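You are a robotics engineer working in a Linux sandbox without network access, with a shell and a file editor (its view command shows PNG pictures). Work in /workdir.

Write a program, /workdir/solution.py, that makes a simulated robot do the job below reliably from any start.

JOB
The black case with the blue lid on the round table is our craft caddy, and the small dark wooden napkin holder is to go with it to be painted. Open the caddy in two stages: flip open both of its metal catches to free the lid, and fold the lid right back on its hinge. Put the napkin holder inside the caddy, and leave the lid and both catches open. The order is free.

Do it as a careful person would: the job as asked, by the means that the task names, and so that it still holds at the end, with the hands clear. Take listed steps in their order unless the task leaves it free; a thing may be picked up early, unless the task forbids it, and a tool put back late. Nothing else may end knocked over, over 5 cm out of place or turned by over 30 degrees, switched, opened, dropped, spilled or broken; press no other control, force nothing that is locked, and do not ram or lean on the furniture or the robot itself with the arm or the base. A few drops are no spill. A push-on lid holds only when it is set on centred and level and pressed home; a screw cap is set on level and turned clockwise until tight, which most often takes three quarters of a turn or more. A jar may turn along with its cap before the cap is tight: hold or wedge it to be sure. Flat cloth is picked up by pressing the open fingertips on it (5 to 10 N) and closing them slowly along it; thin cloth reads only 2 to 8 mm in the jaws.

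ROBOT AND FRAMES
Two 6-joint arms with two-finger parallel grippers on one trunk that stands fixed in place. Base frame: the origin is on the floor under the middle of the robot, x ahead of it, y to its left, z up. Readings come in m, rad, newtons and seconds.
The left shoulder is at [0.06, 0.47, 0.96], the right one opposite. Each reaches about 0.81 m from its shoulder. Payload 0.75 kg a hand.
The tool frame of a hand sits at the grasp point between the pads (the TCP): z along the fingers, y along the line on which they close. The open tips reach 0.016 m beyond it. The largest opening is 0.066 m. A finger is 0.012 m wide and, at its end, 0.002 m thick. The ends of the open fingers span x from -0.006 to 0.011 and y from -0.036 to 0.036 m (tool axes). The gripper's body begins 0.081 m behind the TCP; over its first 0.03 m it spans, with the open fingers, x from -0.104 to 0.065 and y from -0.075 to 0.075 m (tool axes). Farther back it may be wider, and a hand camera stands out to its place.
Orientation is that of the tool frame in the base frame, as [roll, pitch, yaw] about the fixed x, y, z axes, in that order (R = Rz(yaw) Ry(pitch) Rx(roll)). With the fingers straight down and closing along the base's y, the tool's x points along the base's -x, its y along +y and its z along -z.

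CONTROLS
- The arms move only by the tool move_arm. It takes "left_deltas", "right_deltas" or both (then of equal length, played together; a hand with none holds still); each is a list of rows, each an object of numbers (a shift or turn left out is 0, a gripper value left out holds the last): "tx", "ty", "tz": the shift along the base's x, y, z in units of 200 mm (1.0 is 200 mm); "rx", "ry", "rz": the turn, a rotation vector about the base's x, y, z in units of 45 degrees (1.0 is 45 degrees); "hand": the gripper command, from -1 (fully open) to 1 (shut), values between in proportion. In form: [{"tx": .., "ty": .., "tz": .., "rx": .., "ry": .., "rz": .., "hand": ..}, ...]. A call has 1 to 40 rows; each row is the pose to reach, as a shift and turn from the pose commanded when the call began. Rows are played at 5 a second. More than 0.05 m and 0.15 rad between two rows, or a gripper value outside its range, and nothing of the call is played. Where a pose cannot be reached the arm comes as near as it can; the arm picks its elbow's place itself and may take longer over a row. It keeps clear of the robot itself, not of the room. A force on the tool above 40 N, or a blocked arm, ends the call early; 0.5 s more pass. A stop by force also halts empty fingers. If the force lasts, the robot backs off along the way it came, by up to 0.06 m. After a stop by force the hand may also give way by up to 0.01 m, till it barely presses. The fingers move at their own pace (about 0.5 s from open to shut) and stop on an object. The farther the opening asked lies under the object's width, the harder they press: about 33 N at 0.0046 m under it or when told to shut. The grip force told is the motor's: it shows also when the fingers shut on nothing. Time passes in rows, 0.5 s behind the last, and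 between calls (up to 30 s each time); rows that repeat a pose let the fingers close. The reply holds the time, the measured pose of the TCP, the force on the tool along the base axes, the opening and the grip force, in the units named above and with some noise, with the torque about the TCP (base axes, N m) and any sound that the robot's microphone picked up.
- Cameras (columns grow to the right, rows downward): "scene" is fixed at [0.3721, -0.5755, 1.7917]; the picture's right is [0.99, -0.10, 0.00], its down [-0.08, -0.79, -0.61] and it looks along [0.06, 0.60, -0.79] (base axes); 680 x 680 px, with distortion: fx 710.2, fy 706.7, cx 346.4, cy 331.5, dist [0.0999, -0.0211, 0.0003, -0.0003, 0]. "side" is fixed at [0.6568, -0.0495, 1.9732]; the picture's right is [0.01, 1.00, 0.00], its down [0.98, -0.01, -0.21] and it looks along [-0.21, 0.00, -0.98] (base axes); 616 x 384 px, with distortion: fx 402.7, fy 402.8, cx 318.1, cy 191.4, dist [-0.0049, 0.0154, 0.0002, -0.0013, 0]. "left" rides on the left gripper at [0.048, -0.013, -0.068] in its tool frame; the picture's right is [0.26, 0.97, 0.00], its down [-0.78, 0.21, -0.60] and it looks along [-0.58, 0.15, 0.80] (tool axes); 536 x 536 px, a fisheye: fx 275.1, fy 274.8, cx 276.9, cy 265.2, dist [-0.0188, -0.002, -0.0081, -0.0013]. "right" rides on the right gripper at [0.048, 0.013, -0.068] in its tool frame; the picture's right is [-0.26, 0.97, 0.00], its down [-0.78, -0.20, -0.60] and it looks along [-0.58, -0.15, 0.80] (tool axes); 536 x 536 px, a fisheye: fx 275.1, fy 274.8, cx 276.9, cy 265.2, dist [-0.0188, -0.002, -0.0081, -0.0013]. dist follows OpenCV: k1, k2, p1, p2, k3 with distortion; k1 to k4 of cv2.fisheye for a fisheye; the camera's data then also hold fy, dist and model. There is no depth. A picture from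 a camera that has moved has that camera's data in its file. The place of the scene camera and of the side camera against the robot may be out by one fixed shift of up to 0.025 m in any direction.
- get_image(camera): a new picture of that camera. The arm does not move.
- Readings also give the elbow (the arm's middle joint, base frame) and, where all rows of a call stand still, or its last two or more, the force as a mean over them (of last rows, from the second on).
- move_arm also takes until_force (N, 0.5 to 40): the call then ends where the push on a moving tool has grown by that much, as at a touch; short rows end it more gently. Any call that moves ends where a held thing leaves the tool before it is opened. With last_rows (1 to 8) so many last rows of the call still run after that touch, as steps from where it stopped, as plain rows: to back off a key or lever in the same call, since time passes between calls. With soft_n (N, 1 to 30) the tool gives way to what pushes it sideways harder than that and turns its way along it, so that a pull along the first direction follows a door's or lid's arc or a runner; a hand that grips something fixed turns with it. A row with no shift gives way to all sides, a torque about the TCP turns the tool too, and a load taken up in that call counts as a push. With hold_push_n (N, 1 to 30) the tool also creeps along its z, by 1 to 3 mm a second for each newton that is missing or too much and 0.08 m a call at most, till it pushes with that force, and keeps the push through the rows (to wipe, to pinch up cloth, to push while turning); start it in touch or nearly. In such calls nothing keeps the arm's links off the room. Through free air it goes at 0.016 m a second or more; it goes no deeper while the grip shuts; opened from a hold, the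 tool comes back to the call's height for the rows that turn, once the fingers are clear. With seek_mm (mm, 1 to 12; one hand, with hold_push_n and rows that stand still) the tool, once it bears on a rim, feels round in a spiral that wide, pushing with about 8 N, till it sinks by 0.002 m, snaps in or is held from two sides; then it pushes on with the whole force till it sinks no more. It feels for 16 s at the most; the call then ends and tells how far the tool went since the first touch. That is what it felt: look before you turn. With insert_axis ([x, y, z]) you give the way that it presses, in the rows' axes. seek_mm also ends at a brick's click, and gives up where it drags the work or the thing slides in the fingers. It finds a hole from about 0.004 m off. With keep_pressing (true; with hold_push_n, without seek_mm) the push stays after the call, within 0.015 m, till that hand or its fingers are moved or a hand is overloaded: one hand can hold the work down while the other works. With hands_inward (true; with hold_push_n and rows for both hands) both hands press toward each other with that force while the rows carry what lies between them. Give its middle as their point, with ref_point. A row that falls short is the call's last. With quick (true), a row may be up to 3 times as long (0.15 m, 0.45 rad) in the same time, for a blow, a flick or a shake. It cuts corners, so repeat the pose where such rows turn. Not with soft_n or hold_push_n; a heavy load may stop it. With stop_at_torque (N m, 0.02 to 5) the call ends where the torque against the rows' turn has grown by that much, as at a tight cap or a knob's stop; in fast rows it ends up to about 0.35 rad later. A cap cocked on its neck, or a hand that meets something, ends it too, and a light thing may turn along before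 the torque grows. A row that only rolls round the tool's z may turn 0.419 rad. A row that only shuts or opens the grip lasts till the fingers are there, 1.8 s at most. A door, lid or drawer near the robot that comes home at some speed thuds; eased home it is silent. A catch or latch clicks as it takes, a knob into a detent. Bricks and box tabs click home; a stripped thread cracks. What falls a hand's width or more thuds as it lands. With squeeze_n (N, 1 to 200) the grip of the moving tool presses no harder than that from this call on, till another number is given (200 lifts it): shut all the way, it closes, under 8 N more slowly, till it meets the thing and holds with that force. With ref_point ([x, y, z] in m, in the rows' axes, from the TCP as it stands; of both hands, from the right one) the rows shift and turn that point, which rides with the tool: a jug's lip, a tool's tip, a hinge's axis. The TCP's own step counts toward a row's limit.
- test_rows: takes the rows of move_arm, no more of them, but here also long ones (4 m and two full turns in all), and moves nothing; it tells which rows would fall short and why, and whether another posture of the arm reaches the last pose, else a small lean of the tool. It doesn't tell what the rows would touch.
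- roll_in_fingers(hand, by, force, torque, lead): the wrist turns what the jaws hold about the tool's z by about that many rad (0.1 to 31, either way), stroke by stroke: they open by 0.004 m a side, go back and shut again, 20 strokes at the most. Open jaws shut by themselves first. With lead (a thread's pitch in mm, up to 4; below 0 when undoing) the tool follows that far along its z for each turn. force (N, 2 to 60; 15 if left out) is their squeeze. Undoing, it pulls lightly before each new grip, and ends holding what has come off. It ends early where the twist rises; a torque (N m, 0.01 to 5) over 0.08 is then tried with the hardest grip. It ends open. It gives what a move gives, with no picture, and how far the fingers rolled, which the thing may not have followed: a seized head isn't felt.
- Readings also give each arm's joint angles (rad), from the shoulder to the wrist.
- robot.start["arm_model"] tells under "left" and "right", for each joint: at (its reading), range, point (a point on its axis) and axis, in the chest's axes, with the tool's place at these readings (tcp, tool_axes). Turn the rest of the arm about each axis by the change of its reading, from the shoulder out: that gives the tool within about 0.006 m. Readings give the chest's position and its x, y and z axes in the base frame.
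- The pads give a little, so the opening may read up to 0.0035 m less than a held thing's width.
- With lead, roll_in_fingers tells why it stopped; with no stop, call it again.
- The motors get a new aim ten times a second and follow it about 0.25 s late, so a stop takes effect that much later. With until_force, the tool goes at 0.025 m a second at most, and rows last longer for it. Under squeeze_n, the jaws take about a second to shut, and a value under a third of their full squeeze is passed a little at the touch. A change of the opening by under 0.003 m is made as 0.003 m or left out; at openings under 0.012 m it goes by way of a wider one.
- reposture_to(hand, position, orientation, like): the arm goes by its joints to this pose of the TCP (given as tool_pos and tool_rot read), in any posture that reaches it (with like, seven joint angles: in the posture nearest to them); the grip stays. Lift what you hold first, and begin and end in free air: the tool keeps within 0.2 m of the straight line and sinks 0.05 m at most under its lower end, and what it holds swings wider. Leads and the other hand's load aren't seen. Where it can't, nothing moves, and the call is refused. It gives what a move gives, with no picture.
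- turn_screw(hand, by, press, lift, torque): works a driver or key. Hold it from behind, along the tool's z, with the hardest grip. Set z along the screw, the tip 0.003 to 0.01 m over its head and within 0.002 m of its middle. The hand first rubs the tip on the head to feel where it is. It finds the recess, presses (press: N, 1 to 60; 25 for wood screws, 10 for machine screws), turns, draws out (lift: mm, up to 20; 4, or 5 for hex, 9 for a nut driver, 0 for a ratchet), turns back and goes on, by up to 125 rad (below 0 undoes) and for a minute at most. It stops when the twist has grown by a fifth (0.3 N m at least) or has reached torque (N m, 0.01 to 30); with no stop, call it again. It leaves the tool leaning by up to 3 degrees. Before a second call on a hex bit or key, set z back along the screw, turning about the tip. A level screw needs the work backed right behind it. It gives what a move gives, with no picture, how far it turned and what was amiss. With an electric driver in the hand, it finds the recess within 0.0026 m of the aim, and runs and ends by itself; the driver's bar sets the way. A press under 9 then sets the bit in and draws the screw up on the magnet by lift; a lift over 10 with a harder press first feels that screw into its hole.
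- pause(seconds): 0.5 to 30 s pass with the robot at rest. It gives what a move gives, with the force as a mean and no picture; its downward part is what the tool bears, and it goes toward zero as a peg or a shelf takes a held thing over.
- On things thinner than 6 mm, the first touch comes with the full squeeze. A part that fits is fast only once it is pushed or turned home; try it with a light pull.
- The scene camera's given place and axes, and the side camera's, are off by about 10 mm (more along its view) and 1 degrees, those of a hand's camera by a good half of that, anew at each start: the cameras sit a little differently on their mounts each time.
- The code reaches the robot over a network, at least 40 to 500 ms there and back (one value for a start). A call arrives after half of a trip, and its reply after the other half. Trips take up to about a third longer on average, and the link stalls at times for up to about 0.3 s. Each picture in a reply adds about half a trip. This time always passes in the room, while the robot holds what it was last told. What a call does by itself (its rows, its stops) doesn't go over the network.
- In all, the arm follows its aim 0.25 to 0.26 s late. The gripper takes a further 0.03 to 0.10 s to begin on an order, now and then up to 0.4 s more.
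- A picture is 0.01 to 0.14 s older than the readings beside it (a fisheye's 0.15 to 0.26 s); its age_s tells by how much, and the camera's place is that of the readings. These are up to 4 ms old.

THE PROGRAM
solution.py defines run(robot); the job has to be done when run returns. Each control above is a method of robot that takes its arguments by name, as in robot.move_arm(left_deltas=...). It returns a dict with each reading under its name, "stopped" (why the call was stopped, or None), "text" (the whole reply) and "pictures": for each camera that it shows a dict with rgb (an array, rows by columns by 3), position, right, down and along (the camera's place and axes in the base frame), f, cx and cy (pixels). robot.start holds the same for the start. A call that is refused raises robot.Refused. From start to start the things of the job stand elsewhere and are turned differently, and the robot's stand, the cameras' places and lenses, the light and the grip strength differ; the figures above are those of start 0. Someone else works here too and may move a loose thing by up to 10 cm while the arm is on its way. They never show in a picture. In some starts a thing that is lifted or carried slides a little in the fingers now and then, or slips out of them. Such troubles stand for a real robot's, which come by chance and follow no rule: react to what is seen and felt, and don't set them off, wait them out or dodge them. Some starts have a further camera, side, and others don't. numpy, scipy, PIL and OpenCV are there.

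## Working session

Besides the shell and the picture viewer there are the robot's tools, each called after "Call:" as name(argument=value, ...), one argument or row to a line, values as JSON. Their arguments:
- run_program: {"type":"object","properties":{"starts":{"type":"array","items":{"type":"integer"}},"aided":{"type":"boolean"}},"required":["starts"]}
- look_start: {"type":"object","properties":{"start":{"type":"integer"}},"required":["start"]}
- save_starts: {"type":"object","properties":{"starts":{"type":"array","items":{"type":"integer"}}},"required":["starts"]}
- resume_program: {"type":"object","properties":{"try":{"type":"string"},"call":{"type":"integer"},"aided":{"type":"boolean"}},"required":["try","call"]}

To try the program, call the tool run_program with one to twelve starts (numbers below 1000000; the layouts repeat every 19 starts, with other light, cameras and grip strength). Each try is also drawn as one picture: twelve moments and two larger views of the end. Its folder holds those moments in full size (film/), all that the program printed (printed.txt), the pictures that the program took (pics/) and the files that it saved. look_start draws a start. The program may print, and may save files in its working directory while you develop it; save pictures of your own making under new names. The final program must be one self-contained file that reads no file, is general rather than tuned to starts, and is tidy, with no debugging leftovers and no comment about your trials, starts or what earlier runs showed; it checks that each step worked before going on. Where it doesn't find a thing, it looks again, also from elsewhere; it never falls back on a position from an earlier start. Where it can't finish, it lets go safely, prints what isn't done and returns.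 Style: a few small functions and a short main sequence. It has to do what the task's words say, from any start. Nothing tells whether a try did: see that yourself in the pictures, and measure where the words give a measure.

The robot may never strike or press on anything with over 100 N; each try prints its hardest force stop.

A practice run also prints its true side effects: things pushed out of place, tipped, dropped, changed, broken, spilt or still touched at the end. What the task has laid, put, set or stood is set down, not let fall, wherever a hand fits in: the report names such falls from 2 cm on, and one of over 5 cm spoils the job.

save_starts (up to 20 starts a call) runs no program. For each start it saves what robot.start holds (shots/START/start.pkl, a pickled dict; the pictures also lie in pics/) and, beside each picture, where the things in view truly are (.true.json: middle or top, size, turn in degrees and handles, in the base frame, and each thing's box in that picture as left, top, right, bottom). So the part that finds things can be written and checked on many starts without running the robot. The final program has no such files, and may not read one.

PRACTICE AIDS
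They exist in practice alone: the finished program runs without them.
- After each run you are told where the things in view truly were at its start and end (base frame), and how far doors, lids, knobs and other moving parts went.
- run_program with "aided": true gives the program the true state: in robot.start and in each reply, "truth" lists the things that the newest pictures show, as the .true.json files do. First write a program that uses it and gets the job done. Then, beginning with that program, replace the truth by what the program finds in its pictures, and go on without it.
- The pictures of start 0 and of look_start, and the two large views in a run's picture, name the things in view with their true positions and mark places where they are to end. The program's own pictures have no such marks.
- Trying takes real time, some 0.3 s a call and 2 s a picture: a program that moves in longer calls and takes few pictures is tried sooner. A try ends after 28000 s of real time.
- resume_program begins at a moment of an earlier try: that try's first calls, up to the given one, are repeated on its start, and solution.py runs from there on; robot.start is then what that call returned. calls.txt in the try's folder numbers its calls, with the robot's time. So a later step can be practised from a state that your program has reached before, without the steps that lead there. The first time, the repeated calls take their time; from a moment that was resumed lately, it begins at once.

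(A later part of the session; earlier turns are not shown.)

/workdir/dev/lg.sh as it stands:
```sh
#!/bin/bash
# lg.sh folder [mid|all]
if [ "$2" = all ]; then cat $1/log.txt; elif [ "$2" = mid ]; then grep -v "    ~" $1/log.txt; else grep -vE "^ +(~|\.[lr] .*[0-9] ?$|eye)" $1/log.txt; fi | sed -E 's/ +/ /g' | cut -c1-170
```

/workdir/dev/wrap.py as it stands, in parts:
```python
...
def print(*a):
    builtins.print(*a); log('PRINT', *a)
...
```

Call:
run_program(
  starts=[74,78,81,93,97,100,80,82],
  aided=true,
)

```text
start 74: the program ran to its end; ended at 392 s after 153 calls; force stops 0; side effects: none; picture: runs/034_start74/film.png
truly, at the start (base frame, m): left catch of the tool box middle [0.684, 0.144, 0.987], turned to -0.0 degrees (shut 0.0, open 95.0); right catch of the tool box middle [0.462, 0.111, 0.987], turned to -0.0 degrees (shut 0.0, open 95.0); tool box lid middle [0.589, 0.018, 0.997], turned to -0.0 degrees (shut 0.0, open 105.0); napkin holder middle [0.491, 0.253, 0.867], turned 178.0 degrees; tool box middle [0.589, 0.017, 0.891], turned -172.0 degrees; blue reel of thread middle [0.5, -0.429, 0.85], turned 90.0 degrees; table window left curtain middle [0.603, 0.716, 1.288], slid to 0.0 (shut 0.0, open 0.2)
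truly, at the end (base frame, m): left catch of the tool box middle [0.654, 0.165, 0.93], turned to 95.0 degrees (shut 0.0, open 95.0); right catch of the tool box middle [0.434, 0.123, 0.93], turned to 95.0 degrees (shut 0.0, open 95.0); tool box lid middle [0.608, -0.189, 1.047], turned to 105.0 degrees (shut 0.0, open 105.0); napkin holder middle [0.576, -0.011, 0.871], turned 27.0 degrees; tool box middle [0.575, -0.018, 0.891], turned -169.0 degrees
truly, parts that move: left catch of the tool box turns from 0 (shut) to 95 (open) degrees: -0 at the start, -0 to 95 on the way, 95 at the end; right catch of the tool box turns from 0 (shut) to 95 (open) degrees: -0 at the start, -0 to 95 on the way, 95 at the end; tool box lid turns from 0 (shut) to 105 (open) degrees: -0 at the start, -0 to 105 on the way, 105 at the end; table window left curtain slides from 0 (shut) to 200 (open) mm: 0 at the start, 0 to 0 on the way, 0 at the end

start 78: the program ran to its end; ended at 295 s after 146 calls; force stops 0; side effects: none; picture: runs/034_start78/film.png
truly, at the start (base frame, m): left catch of the tool box middle [0.562, 0.134, 0.987], turned to -0.0 degrees (shut 0.0, open 95.0); right catch of the tool box middle [0.352, 0.055, 0.987], turned to -0.0 degrees (shut 0.0, open 95.0); tool box lid middle [0.496, -0.009, 0.997], turned to -0.0 degrees (shut 0.0, open 105.0); napkin holder middle [0.516, 0.269, 0.867], turned -104.0 degrees; tool box middle [0.496, -0.01, 0.891], turned -159.0 degrees; blue reel of thread middle [0.5, -0.378, 0.85], turned 90.0 degrees
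truly, at the end (base frame, m): left catch of the tool box middle [0.512, 0.184, 0.93], turned to 95.0 degrees (shut 0.0, open 95.0); right catch of the tool box middle [0.303, 0.102, 0.93], turned to 95.0 degrees (shut 0.0, open 95.0); tool box lid middle [0.531, -0.173, 1.047], turned to 105.0 degrees (shut 0.0, open 105.0); napkin holder middle [0.502, -0.022, 0.871], turned -8.0 degrees; tool box middle [0.468, -0.01, 0.891], turned -159.0 degrees
truly, parts that move: left catch of the tool box turns from 0 (shut) to 95 (open) degrees: -0 at the start, -0 to 95 on the way, 95 at the end; right catch of the tool box turns from 0 (shut) to 95 (open) degrees: -0 at the start, -0 to 95 on the way, 95 at the end; tool box lid turns from 0 (shut) to 105 (open) degrees: -0 at the start, -0 to 105 on the way, 105 at the end

start 81: the program ran to its end; ended at 520 s after 208 calls; force stops 0; side effects: none; picture: runs/034_start81/film.png
truly, at the start (base frame, m): left catch of the tool box middle [0.622, 0.175, 0.987], turned to -0.0 degrees (shut 0.0, open 95.0); right catch of the tool box middle [0.399, 0.158, 0.987], turned to -0.0 degrees (shut 0.0, open 95.0); tool box lid middle [0.519, 0.056, 0.997], turned to -0.0 degrees (shut 0.0, open 105.0); napkin holder middle [0.48, 0.302, 0.867], turned 37.0 degrees; tool box middle [0.519, 0.055, 0.891], turned -176.0 degrees; blue reel of thread middle [0.464, -0.4, 0.85], turned 90.0 degrees
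truly, at the end (base frame, m): left catch of the tool box middle [0.571, 0.208, 0.93], turned to 95.0 degrees (shut 0.0, open 95.0); right catch of the tool box middle [0.353, 0.157, 0.93], turned to 95.0 degrees (shut 0.0, open 95.0); tool box lid middle [0.539, -0.148, 1.047], turned to 105.0 degrees (shut 0.0, open 105.0); napkin holder middle [0.576, 0.034, 0.871], turned 14.0 degrees; tool box middle [0.5, 0.022, 0.891], turned -167.0 degrees
truly, parts that move: left catch of the tool box turns from 0 (shut) to 95 (open) degrees: -0 at the start, -0 to 95 on the way, 95 at the end; right catch of the tool box turns from 0 (shut) to 95 (open) degrees: -0 at the start, -0 to 95 on the way, 95 at the end; tool box lid turns from 0 (shut) to 105 (open) degrees: -0 at the start, -0 to 105 on the way, 105 at the end; table window left curtain slides from 0 (shut) to 200 (open) mm: 0 at the start, 0 to 0 on the way, 0 at the end
Setback: a catch isn't right open.
Setback: the lid isn't right back.
Setback: the napkin holder slipped out of the fingers.
Setback: the napkin holder has slid in the fingers.

start 93: the program ran to its end; ended at 444 s after 195 calls; force stops 0; side effects: none; picture: runs/034_start93/film.png
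truly, at the start (base frame, m): left catch of the tool box middle [0.684, 0.144, 0.987], turned to -0.0 degrees (shut 0.0, open 95.0); right catch of the tool box middle [0.462, 0.111, 0.987], turned to -0.0 degrees (shut 0.0, open 95.0); tool box lid middle [0.589, 0.018, 0.997], turned to -0.0 degrees (shut 0.0, open 105.0); napkin holder middle [0.491, 0.253, 0.867], turned 178.0 degrees; tool box middle [0.589, 0.017, 0.891], turned -172.0 degrees; blue reel of thread middle [0.5, -0.429, 0.85], turned 90.0 degrees; table window left curtain middle [0.603, 0.716, 1.288], slid to 0.0 (shut 0.0, open 0.2)
truly, at the end (base frame, m): left catch of the tool box middle [0.652, 0.163, 0.93], turned to 95.0 degrees (shut 0.0, open 95.0); right catch of the tool box middle [0.432, 0.119, 0.93], turned to 95.0 degrees (shut 0.0, open 95.0); tool box lid middle [0.609, -0.192, 1.047], turned to 105.0 degrees (shut 0.0, open 105.0); napkin holder middle [0.574, -0.018, 0.871], turned 26.0 degrees; tool box middle [0.574, -0.02, 0.891], turned -169.0 degrees; table window left curtain middle [0.603, 0.716, 1.288], slid to 0.0 (shut 0.0, open 0.2)
truly, parts that move: left catch of the tool box turns from 0 (shut) to 95 (open) degrees: -0 at the start, -0 to 95 on the way, 95 at the end; right catch of the tool box turns from 0 (shut) to 95 (open) degrees: -0 at the start, -0 to 95 on the way, 95 at the end; tool box lid turns from 0 (shut) to 105 (open) degrees: -0 at the start, -0 to 105 on the way, 105 at the end; table window left curtain slides from 0 (shut) to 200 (open) mm: 0 at the start, 0 to 0 on the way, 0 at the end
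Setback: a catch isn't right open.
Setback: a catch isn't right open.
Setback: a catch isn't right open.
Not made sure: that both catches are still right open.

start 97: the program ran to its end; ended at 294 s after 149 calls; force stops 0; side effects: none; picture: runs/034_start97/film.png
truly, at the start (base frame, m): left catch of the tool box middle [0.562, 0.134, 0.987], turned to -0.0 degrees (shut 0.0, open 95.0); right catch of the tool box middle [0.352, 0.055, 0.987], turned to -0.0 degrees (shut 0.0, open 95.0); tool box lid middle [0.496, -0.009, 0.997], turned to -0.0 degrees (shut 0.0, open 105.0); napkin holder middle [0.516, 0.269, 0.867], turned -104.0 degrees; tool box middle [0.496, -0.01, 0.891], turned -159.0 degrees; blue reel of thread middle [0.5, -0.378, 0.85], turned 90.0 degrees
truly, at the end (base frame, m): left catch of the tool box middle [0.516, 0.193, 0.93], turned to 95.0 degrees (shut 0.0, open 95.0); right catch of the tool box middle [0.308, 0.111, 0.93], turned to 95.0 degrees (shut 0.0, open 95.0); tool box lid middle [0.536, -0.164, 1.047], turned to 105.0 degrees (shut 0.0, open 105.0); napkin holder middle [0.484, -0.02, 0.871], turned -8.0 degrees; tool box middle [0.472, -0.001, 0.891], turned -158.0 degrees
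truly, parts that move: left catch of the tool box turns from 0 (shut) to 95 (open) degrees: -0 at the start, -0 to 95 on the way, 95 at the end; right catch of the tool box turns from 0 (shut) to 95 (open) degrees: -0 at the start, -0 to 95 on the way, 95 at the end; tool box lid turns from 0 (shut) to 105 (open) degrees: -0 at the start, -0 to 105 on the way, 105 at the end

start 100: the program ran to its end; ended at 297 s after 153 calls; force stops 0; side effects: none; picture: runs/034_start100/film.png
truly, at the start (base frame, m): left catch of the tool box middle [0.622, 0.175, 0.987], turned to -0.0 degrees (shut 0.0, open 95.0); right catch of the tool box middle [0.399, 0.158, 0.987], turned to -0.0 degrees (shut 0.0, open 95.0); tool box lid middle [0.519, 0.056, 0.997], turned to -0.0 degrees (shut 0.0, open 105.0); napkin holder middle [0.48, 0.302, 0.867], turned 37.0 degrees; tool box middle [0.519, 0.055, 0.891], turned -176.0 degrees; blue reel of thread middle [0.464, -0.4, 0.85], turned 90.0 degrees
truly, at the end (base frame, m): left catch of the tool box middle [0.585, 0.198, 0.93], turned to 95.0 degrees (shut 0.0, open 95.0); right catch of the tool box middle [0.362, 0.169, 0.93], turned to 95.0 degrees (shut 0.0, open 95.0); tool box lid middle [0.517, -0.152, 1.047], turned to 105.0 degrees (shut 0.0, open 105.0); napkin holder middle [0.451, 0.011, 0.871], turned 7.0 degrees; tool box middle [0.495, 0.021, 0.891], turned -173.0 degrees
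truly, parts that move: left catch of the tool box turns from 0 (shut) to 95 (open) degrees: -0 at the start, -0 to 95 on the way, 95 at the end; right catch of the tool box turns from 0 (shut) to 95 (open) degrees: -0 at the start, -0 to 95 on the way, 95 at the end; tool box lid turns from 0 (shut) to 105 (open) degrees: -0 at the start, -0 to 105 on the way, 105 at the end
Setback: the lid isn't right back.

start 80: the program ran to its end; ended at 261 s after 113 calls; force stops 0; side effects: none; picture: runs/034_start80/film.png
truly, at the start (base frame, m): left catch of the tool box middle [0.375, -0.217, 0.987], turned to -0.0 degrees (shut 0.0, open 95.0); right catch of the tool box middle [0.568, -0.33, 0.987], turned to -0.0 degrees (shut 0.0, open 95.0); tool box lid middle [0.527, -0.178, 0.997], turned to -0.0 degrees (shut 0.0, open 105.0); napkin holder middle [0.506, 0.264, 0.867], turned -47.0 degrees; tool box middle [0.528, -0.177, 0.891], turned -30.0 degrees; blue reel of thread middle [0.457, -0.4, 0.85], turned 90.0 degrees
truly, at the end (base frame, m): left catch of the tool box middle [0.356, -0.253, 0.93], turned to 95.0 degrees (shut 0.0, open 95.0); right catch of the tool box middle [0.548, -0.369, 0.93], turned to 95.0 degrees (shut 0.0, open 95.0); tool box lid middle [0.627, -0.02, 1.047], turned to 105.0 degrees (shut 0.0, open 105.0); napkin holder middle [0.541, -0.172, 0.871], turned 164.0 degrees; tool box middle [0.537, -0.17, 0.891], turned -31.0 degrees
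truly, parts that move: left catch of the tool box turns from 0 (shut) to 95 (open) degrees: -0 at the start, -0 to 95 on the way, 95 at the end; right catch of the tool box turns from 0 (shut) to 95 (open) degrees: -0 at the start, -0 to 95 on the way, 95 at the end; tool box lid turns from 0 (shut) to 105 (open) degrees: -0 at the start, -0 to 105 on the way, 105 at the end

start 82: the program ran to its end; ended at 349 s after 139 calls; force stops 0; side effects: none; picture: runs/034_start82/film.png
truly, at the start (base frame, m): left catch of the tool box middle [0.491, -0.206, 0.987], turned to -0.0 degrees (shut 0.0, open 95.0); right catch of the tool box middle [0.66, -0.353, 0.987], turned to -0.0 degrees (shut 0.0, open 95.0); tool box lid middle [0.648, -0.196, 0.997], turned to -0.0 degrees (shut 0.0, open 105.0); napkin holder middle [0.544, 0.286, 0.867], turned 60.0 degrees; tool box middle [0.649, -0.195, 0.891], turned -41.0 degrees; blue reel of thread middle [0.55, -0.484, 0.85], turned 90.0 degrees
truly, at the end (base frame, m): left catch of the tool box middle [0.434, -0.256, 0.93], turned to 95.0 degrees (shut 0.0, open 95.0); right catch of the tool box middle [0.604, -0.402, 0.93], turned to 95.0 degrees (shut 0.0, open 95.0); tool box lid middle [0.74, -0.072, 1.047], turned to 105.0 degrees (shut 0.0, open 105.0); napkin holder middle [0.642, -0.189, 0.871], turned 170.0 degrees; tool box middle [0.626, -0.204, 0.891], turned -41.0 degrees
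truly, parts that move: left catch of the tool box turns from 0 (shut) to 95 (open) degrees: -0 at the start, -0 to 95 on the way, 95 at the end; right catch of the tool box turns from 0 (shut) to 95 (open) degrees: -0 at the start, -0 to 95 on the way, 95 at the end; tool box lid turns from 0 (shut) to 105 (open) degrees: -0 at the start, -0 to 105 on the way, 105 at the end
```

```bash
cd /workdir && for s in 74 93 81 100; do echo "### $s"; dev/lg.sh runs/034_start$s mid | grep -v "^ pick " | sed -n '/== open_lid/,/== pick_holder/p' | grep -E -A8 "== swing|^ plan|PRINT|^ lid" | grep -E "^ (track|plan|lid|register)|PRINT|==|w0.0" | cut -c1-118; done
```

```text
### 74
 plan the caddy's handle right cost 2.9 z [-0.64 -0.21 -0.74] d0.573
 register r #83 m0.88 new[ 0 -4 1][ 0.2 -0.4 -0.2] z[-0.4 0.1 0.1 -0.6 0.7 -0.5]
 plan the lid right cost 3.1 z [-0.64 -0.16 -0.75] d0.582
 register r #97 m0.76 new[ 1 4 -1][-0.1 -0.1 0. ] z[-0.4 0.2 0. -0.6 0.6 -0.5]
== swing_by_handle #97
 lid 105.0 TRUE 95 95 105 too[0.575, -0.018, 0.891]-169.0/0 nap[0.491, 0.253, 0.867]178.0/0
 track m0.72 (0.577,-0.020,-169) away 37 TRUE 95 95 105 too[0.575, -0.018, 0.891]-169.0/0 nap[0.491, 0.253, 0.867]178.
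 track m0.72 (0.577,-0.020,-169) away 37 TRUE 95 95 105 too[0.575, -0.018, 0.891]-169.0/0 nap[0.491, 0.253, 0.867]178.
== pick_holder #112
### 93
 plan the caddy's handle right cost 2.5 z [-0.64 -0.21 -0.74] d0.566
 register r #88 m0.83 new[-3 -2 0][-0.1 -0.2 0. ] z[-0.2 0. 0.2 -1.6 1. 1.5]
 plan the lid right cost 2.6 z [-0.64 -0.16 -0.75] d0.576
 register r #103 m0.83 new[-3 0 -1][ 0.2 -0.5 0.1] z[-0. -0.1 0.4 -1.8 0.8 1.6]
== swing_by_handle #103
 lid 105.0 TRUE 95 95 105 too[0.574, -0.02, 0.891]-169.0/0 nap[0.59, 0.242, 0.867]179.0/0
 track m0.89 (0.568,-0.027,-169) away 40 TRUE 95 95 105 too[0.574, -0.02, 0.891]-169.0/0 nap[0.59, 0.242, 0.867]179.0/
 track m0.90 (0.568,-0.027,-169) away 40 TRUE 95 95 105 too[0.574, -0.02, 0.891]-169.0/0 nap[0.59, 0.242, 0.867]179.0/
== pick_holder #118
### 81
 plan the caddy's handle left cost 1.4 z [-0.64 0.11 -0.76] d0.551
 register l #90 m0.82 new[ 2 2 -1][ 0.1 -0.2 0.3] z[-0.2 0.1 0. -1.9 -0.3 2.5]
 plan the lid right cost 3.1 z [-0.64 -0.16 -0.75] d0.577
 register r #105 m0.83 new[ 4 -9 1][-0.3 -0.7 -1.6] z[-0.4 -0.2 0.1 -1.2 0.7 0.9]
== swing_by_handle #105
 lid 0.0 TRUE 95 95 -0 too[0.496, 0.018, 0.891]-172.0/0 nap[0.48, 0.302, 0.867]37.0/0
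 track m0.77 (0.492,0.010,-172) away 44 TRUE 95 95 -0 too[0.496, 0.018, 0.891]-172.0/0 nap[0.48, 0.302, 0.867]37.0/0
PRINT Setback: the lid isn't right back.
== open_lid #115 1
 lid 0.0 TRUE 95 95 -0 too[0.496, 0.018, 0.891]-172.0/0 nap[0.48, 0.302, 0.867]37.0/0
 track m0.77 (0.492,0.010,-172) away 44 TRUE 95 95 -0 too[0.496, 0.018, 0.891]-172.0/0 nap[0.48, 0.302, 0.867]37.0/0
== slide_caddy #118
 plan the caddy's handle right cost 1.6 z [-0.64 -0.11 -0.76] d0.557
 register r #121 m0.79 new[1 1 0][-0.1 -0.3 -0. ] z[-0.4 -0.2 0.2 -1.3 0.6 1. ]
 plan the lid right cost 1.9 z [-0.64 -0.16 -0.75] d0.562
 register r #134 m0.86 new[-1 0 -1][-0. -0.1 0.1] z[-0.4 -0.2 0.2 -1.4 0.6 1. ]
== swing_by_handle #134
 lid 105.0 TRUE 95 95 105 too[0.499, 0.022, 0.891]-167.0/0 nap[0.48, 0.302, 0.867]37.0/0
 track m0.55 (0.496,0.016,-167) away 37 TRUE 95 95 105 too[0.499, 0.022, 0.891]-167.0/0 nap[0.48, 0.302, 0.867]37.0/0
 track m0.55 (0.496,0.016,-167) away 37 TRUE 95 95 105 too[0.499, 0.022, 0.891]-167.0/0 nap[0.48, 0.302, 0.867]37.0/0
== pick_holder #146
### 100
 plan the caddy's handle left cost 1.4 z [-0.64 0.11 -0.76] d0.551
 register l #83 m0.80 new[ 1 4 -3][-0. -0.5 0.1] z[-0. 0.2 -0.2 -1.7 -0.1 2.2]
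 plan the lid right cost 2.9 z [-0.64 -0.16 -0.75] d0.576
 register r #100 m0.81 new[ 9 -6 2][-0.3 -0.6 -1.4] z[-0.7 -0. -0.1 -0.9 0.3 0.5]
== swing_by_handle #100
 lid 75.0 TRUE 95 95 69 too[0.495, 0.019, 0.891]-173.0/0 nap[0.48, 0.302, 0.867]37.0/0
 track m0.60 (0.493,0.010,-172) away 45 TRUE 95 95 69 too[0.495, 0.019, 0.891]-173.0/0 nap[0.48, 0.302, 0.867]37.0/0
PRINT Setback: the lid isn't right back.
== open_lid #112 1
 lid 65.0 TRUE 95 95 69 too[0.495, 0.019, 0.891]-173.0/0 nap[0.48, 0.302, 0.867]37.0/0
 track m0.59 (0.493,0.010,-172) away 46 TRUE 95 95 69 too[0.495, 0.019, 0.891]-173.0/0 nap[0.48, 0.302, 0.867]37.0/0
 plan the lid left cost 1.6 z [ 0. 1. -0.] d0.534
== swing_by_fingertips #120
 .l #121 n3 tip[140 -21 261] F[ 2 -1 7] w0.0 d0.379 
 .l #122 n22 tip[141 130 360] F[ 3 0 -7] w0.0 d0.534 
 .l #123 n13 tip[ 96 -35 447] F[ 8 -9 2] w0.0 d0.529 
 lid 105.0 TRUE 95 95 105 too[0.495, 0.021, 0.891]-173.0/0 nap[0.48, 0.302, 0.867]37.0/0
 track m0.47 (0.493,0.015,-173) away 42 TRUE 95 95 105 too[0.495, 0.021, 0.891]-173.0/0 nap[0.48, 0.302, 0.867]37.0/0
 track m0.46 (0.493,0.015,-173) away 42 TRUE 95 95 105 too[0.495, 0.021, 0.891]-173.0/0 nap[0.48, 0.302, 0.867]37.0/0
== pick_holder #128
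```

```bash
cd /workdir && for s in 81 100; do echo "### $s"; dev/lg.sh runs/034_start$s mid | grep -v "^ pick " | sed -n '/== open_lid/,/PRINT/p' | head -32 | cut -c1-118; done;  echo "### 97"; dev/lg.sh runs/034_start97 mid | grep -v "^ pick " | grep -B8 -A12 "== swing" | cut -c1-118
```

```text
### 81
== open_lid #85 0
 track m0.72 (0.450,0.065,-175) away 68 TRUE 95 95 -0 too[0.454, 0.073, 0.891]-175.0/0 nap[0.48, 0.302, 0.867]37.0/0
 holder m0.62 (0.480,0.292,32) z0.830 TRUE 95 95 -0 too[0.454, 0.073, 0.891]-175.0/0 nap[0.48, 0.302, 0.867]37.0/0
== slide_caddy #87
 plan the caddy's handle left cost 1.4 z [-0.64 0.11 -0.76] d0.551
 .l #88 n25 tip[ 88 -4 251] F[-2 7 0] w66.0 d0.513 
 register l #90 m0.82 new[ 2 2 -1][ 0.1 -0.2 0.3] z[-0.2 0.1 0. -1.9 -0.3 2.5]
 .l #91 n3 tip[ 58 -3 214] F[ 0 -2 6] w50.0 d0.506 
 .l #92 n6 tip[ 33 0 185] F[ 0 -3 8] w50.0 d0.503 
 .l #93 n2 tip[ 32 0 185] F[-1 -1 9] w50.0 d0.503 
 pressed 4 above 2.2 tip[ 32 0 185] F[-1 -1 9];
 .l #94 n3 tip[ 32 1 184] F[-3 6 4] w22.1 d0.503 
 .l #95 n9 tip[ -5 36 183] F[-15 18 -3] w22.1 d0.550 
 .l #97 n4 tip[ 30 4 183] F[-17 20 -2] w22.1 d0.555 
 .l #98 n3 tip[ 29 9 185] F[-4 -2 6] w49.6 d0.555 
 .l #99 n4 tip[ 70 -2 228] F[ 2 -1 -8] w50.3 d0.552 
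 track m0.72 (0.498,0.032,-176) away 23 TRUE 95 95 -0 too[0.501, 0.04, 0.891]-176.0/0 nap[0.48, 0.302, 0.867]37.0/0
 plan the lid right cost 3.1 z [-0.64 -0.16 -0.75] d0.577
 .l #101 n5 tip[ 66 -120 314] F[ 11 -14 6] w50.3 d0.531 
 .l #102 n21 tip[ 186 -453 453] F[ 3 -3 -9] w66.0 d0.519 
 .r #103 n23 tip[ 80 13 245] F[ -6 -13 -2] w66.0 d0.568 
 register r #105 m0.83 new[ 4 -9 1][-0.3 -0.7 -1.6] z[-0.4 -0.2 0.1 -1.2 0.7 0.9]
== swing_by_handle #105
 .r #106 n3 tip[ 54 4 211] F[-11 -19 -6] w50.0 d0.574 
 .r #107 n6 tip[ 31 -4 188] F[-13 -20 0] w50.0 d0.578 
 pressed 4 above 4.6 tip[ 31 -4 188] F[-13 -20 0];
 .r #108 n3 tip[ 29 -3 185] F[-12 -18 0] w22.1 d0.579 
 .r #109 n18 tip[ 30 157 247] F[ 4 2 12] w21.4 d0.392 
 > heard: click
 .r #110 n3 tip[ 30 158 238] F[1 0 5] w45.6 d0.389 
 .r #111 n10 tip[ 51 232 206] F[13 5 -6] w45.6 d0.351 
 .r #112 n5 tip[ 58 254 204] F[13 4 -7] w45.6 d0.342 
### 100
== open_lid #77 0
 track m0.77 (0.454,0.064,-174) away 64 TRUE 95 95 -0 too[0.457, 0.07, 0.891]-174.0/0 nap[0.48, 0.302, 0.867]37.0/0
 holder m0.24 (0.483,0.277,14) z0.830 TRUE 95 95 -0 too[0.457, 0.07, 0.891]-174.0/0 nap[0.48, 0.302, 0.867]37.0/0
 holder m0.64 (0.478,0.296,36) z0.830 TRUE 95 95 -0 too[0.457, 0.07, 0.891]-174.0/0 nap[0.48, 0.302, 0.867]37.0/0
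== slide_caddy #80
 plan the caddy's handle left cost 1.4 z [-0.64 0.11 -0.76] d0.551
 .l #81 n25 tip[ 87 -6 251] F[-4 11 -1] w66.0 d0.514 
 register l #83 m0.80 new[ 1 4 -3][-0. -0.5 0.1] z[-0. 0.2 -0.2 -1.7 -0.1 2.2]
 .l #84 n3 tip[ 57 -5 211] F[ 0 -3 6] w49.9 d0.510 
 .l #85 n2 tip[ 60 -1 213] F[-8 18 -7] w49.9 d0.512 
 .l #86 n2 tip[ 58 -4 212] F[ 8 -21 3] w49.9 d0.511 
 .l #87 n5 tip[ 33 0 185] F[ 0 -3 7] w49.9 d0.509 
 .l #88 n2 tip[ 33 1 185] F[ 2 -10 17] w50.7 d0.508 
 pressed 4 above 2.3 tip[ 33 1 185] F[ 2 -10 17];
 .l #89 n3 tip[ 32 1 184] F[-6 12 0] w22.1 d0.507 
 .l #90 n8 tip[ -1 34 183] F[-16 20 -5] w22.1 d0.550 
 .l #92 n4 tip[ 32 3 183] F[-17 21 -4] w22.1 d0.554 
 .l #93 n3 tip[ 30 6 185] F[-4 4 3] w50.2 d0.554 
 .l #94 n4 tip[ 70 -3 228] F[ 2 0 -8] w50.2 d0.552 
 track m0.70 (0.497,0.032,-175) away 26 TRUE 95 95 -0 too[0.499, 0.038, 0.891]-175.0/0 nap[0.48, 0.302, 0.867]37.0/0
 plan the lid right cost 2.9 z [-0.64 -0.16 -0.75] d0.576
 .l #96 n5 tip[ 68 -122 314] F[ 10 -14 6] w50.2 d0.531 
 .l #97 n21 tip[ 182 -455 453] F[ 3 3 -7] w66.0 d0.519 
 .r #98 n25 tip[ 81 11 243] F[ -9 -18 -7] w66.0 d0.566 
 register r #100 m0.81 new[ 9 -6 2][-0.3 -0.6 -1.4] z[-0.7 -0. -0.1 -0.9 0.3 0.5]
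== swing_by_handle #100
 .r #101 n3 tip[ 52 5 215] F[-5 -8 0] w49.9 d0.570 
 .r #102 n2 tip[ 54 3 212] F[14 24 6] w49.9 d0.569 
 .r #103 n6 tip[ 30 -2 188] F[ -9 -11 3] w50.2 d0.573 
 pressed 4 above 5.3 tip[ 30 -2 188] F[ -9 -11 3];
 .r #104 n3 tip[ 28 -1 186] F[-6 -8 2] w22.1 d0.573 
 .r #105 n18 tip[ 28 160 247] F[ 5 4 11] w21.6 d0.388 
### 97
 .r #90 n8 tip[ 32 2 182] F[ 9 20 1] w22.1 d0.521 
 .r #91 n3 tip[ 27 10 184] F[ 9 11 0] w49.9 d0.521 
 .r #92 n4 tip[ 64 15 233] F[12 15 3] w49.9 d0.512 
 track m0.88 (0.484,0.006,-159) away 26 TRUE 95 95 -0 too[0.472, -0.001, 0.891]-159.0/0 nap[0.516, 0.269, 0.867]-104.0
 plan the lid right cost 1.0 z [-0.64 -0. -0.77] d0.545
 .r #94 n5 tip[ 70 11 234] F[ -8 -16 -9] w49.9 d0.517 
 .r #95 n9 tip[ 82 1 246] F[ -8 -16 -8] w66.0 d0.529 
 register r #97 m0.87 new[0 0 0][-0.1 0.1 -0.3] z[-0.4 1.2 -0.6 -1.9 -1.3 1.1]
== swing_by_handle #97
 .r #98 n3 tip[ 53 -1 214] F[-11 -17 -6] w49.9 d0.533 
 .r #99 n6 tip[ 27 -1 182] F[-12 -17 -5] w49.9 d0.539 
 .r #100 n2 tip[ 28 1 179] F[13 19 4] w50.2 d0.536 
 .r #101 n2 tip[ 27 1 179] F[ 5 8 12] w49.7 d0.536 
 pressed 4 above -3.5 tip[ 27 1 179] F[ 5 8 12];
 .r #102 n3 tip[ 27 1 179] F[-4 -7 4] w21.8 d0.536 
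 .r #103 n19 tip[ 28 158 228] F[1 0 4] w22.1 d0.415 
 .r #104 n3 tip[ 27 160 231] F[-5 -2 2] w45.0 d0.415 
 .r #105 n9 tip[ 60 228 214] F[15 3 -4] w45.0 d0.394 
 .r #106 n5 tip[ 88 274 220] F[15 2 -4] w45.0 d0.388 
 .r #107 n33 tip[366 368 460] F[ 2 -1 -10] w66.0 d0.519 
 lid 105.0 TRUE 95 95 105 too[0.471, -0.001, 0.891]-158.0/0 nap[0.516, 0.269, 0.867]-104.0/0
```

```bash
cd /workdir && cat > solution.py <<'E'
import numpy as np
def run(robot):
    for c in ('scene','side','right'):
        try: im = robot.get_image(camera=c)
        except Exception as e: continue
    T = {x['name']: x for x in im.get('truth') or []}
    print([(round(T[k]['now'])) for k in sorted(T) if 'tool box' in k and 'now' in T[k]], T['tool box'].get('centre'), T['tool box'].get('tilt'), robot.start['right_tool_pos'], robot.start['right_tool_rot'], np.degrees(robot.start['right_joint angles']).round(), robot.start['right_ft_torque'])
E
```

```text
(no output)
```

Call:
resume_program(
  try="034_start81",
  call=109,
  aided=true,
)

```text
start 81: the program ran to its end; ended at 244 s after 3 calls; force stops 0; side effects: tool box lid is still touched; picture: runs/035_start81/film.png
truly, at the start (base frame, m): left catch of the tool box middle [0.622, 0.175, 0.987], turned to -0.0 degrees (shut 0.0, open 95.0); right catch of the tool box middle [0.399, 0.158, 0.987], turned to -0.0 degrees (shut 0.0, open 95.0); tool box lid middle [0.519, 0.056, 0.997], turned to -0.0 degrees (shut 0.0, open 105.0); napkin holder middle [0.48, 0.302, 0.867], turned 37.0 degrees; tool box middle [0.519, 0.055, 0.891], turned -176.0 degrees; blue reel of thread middle [0.464, -0.4, 0.85], turned 90.0 degrees
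truly, at the end (base frame, m): left catch of the tool box middle [0.586, 0.196, 0.93], turned to 95.0 degrees (shut 0.0, open 95.0); right catch of the tool box middle [0.363, 0.166, 0.93], turned to 95.0 degrees (shut 0.0, open 95.0); tool box lid middle [0.51, -0.09, 1.07], turned to 70.0 degrees (shut 0.0, open 105.0); napkin holder middle [0.48, 0.302, 0.867], turned 37.0 degrees; tool box middle [0.496, 0.018, 0.891], turned -172.0 degrees; blue reel of thread middle [0.464, -0.4, 0.85], turned 90.0 degrees
truly, parts that move: left catch of the tool box turns from 0 (shut) to 95 (open) degrees: -0 at the start, -0 to 95 on the way, 95 at the end; right catch of the tool box turns from 0 (shut) to 95 (open) degrees: -0 at the start, -0 to 95 on the way, 95 at the end; tool box lid turns from 0 (shut) to 105 (open) degrees: -0 at the start, -0 to 70 on the way, 70 at the end
[95, 95, 70] [0.496, 0.018, 0.891] 0 [0.4823, -0.1392, 1.0759] [1.455, -0.038, 2.784] [ 22.  16.   0. 111. 124.  61. -46.] [0.03, 0.22, -0.02]
```

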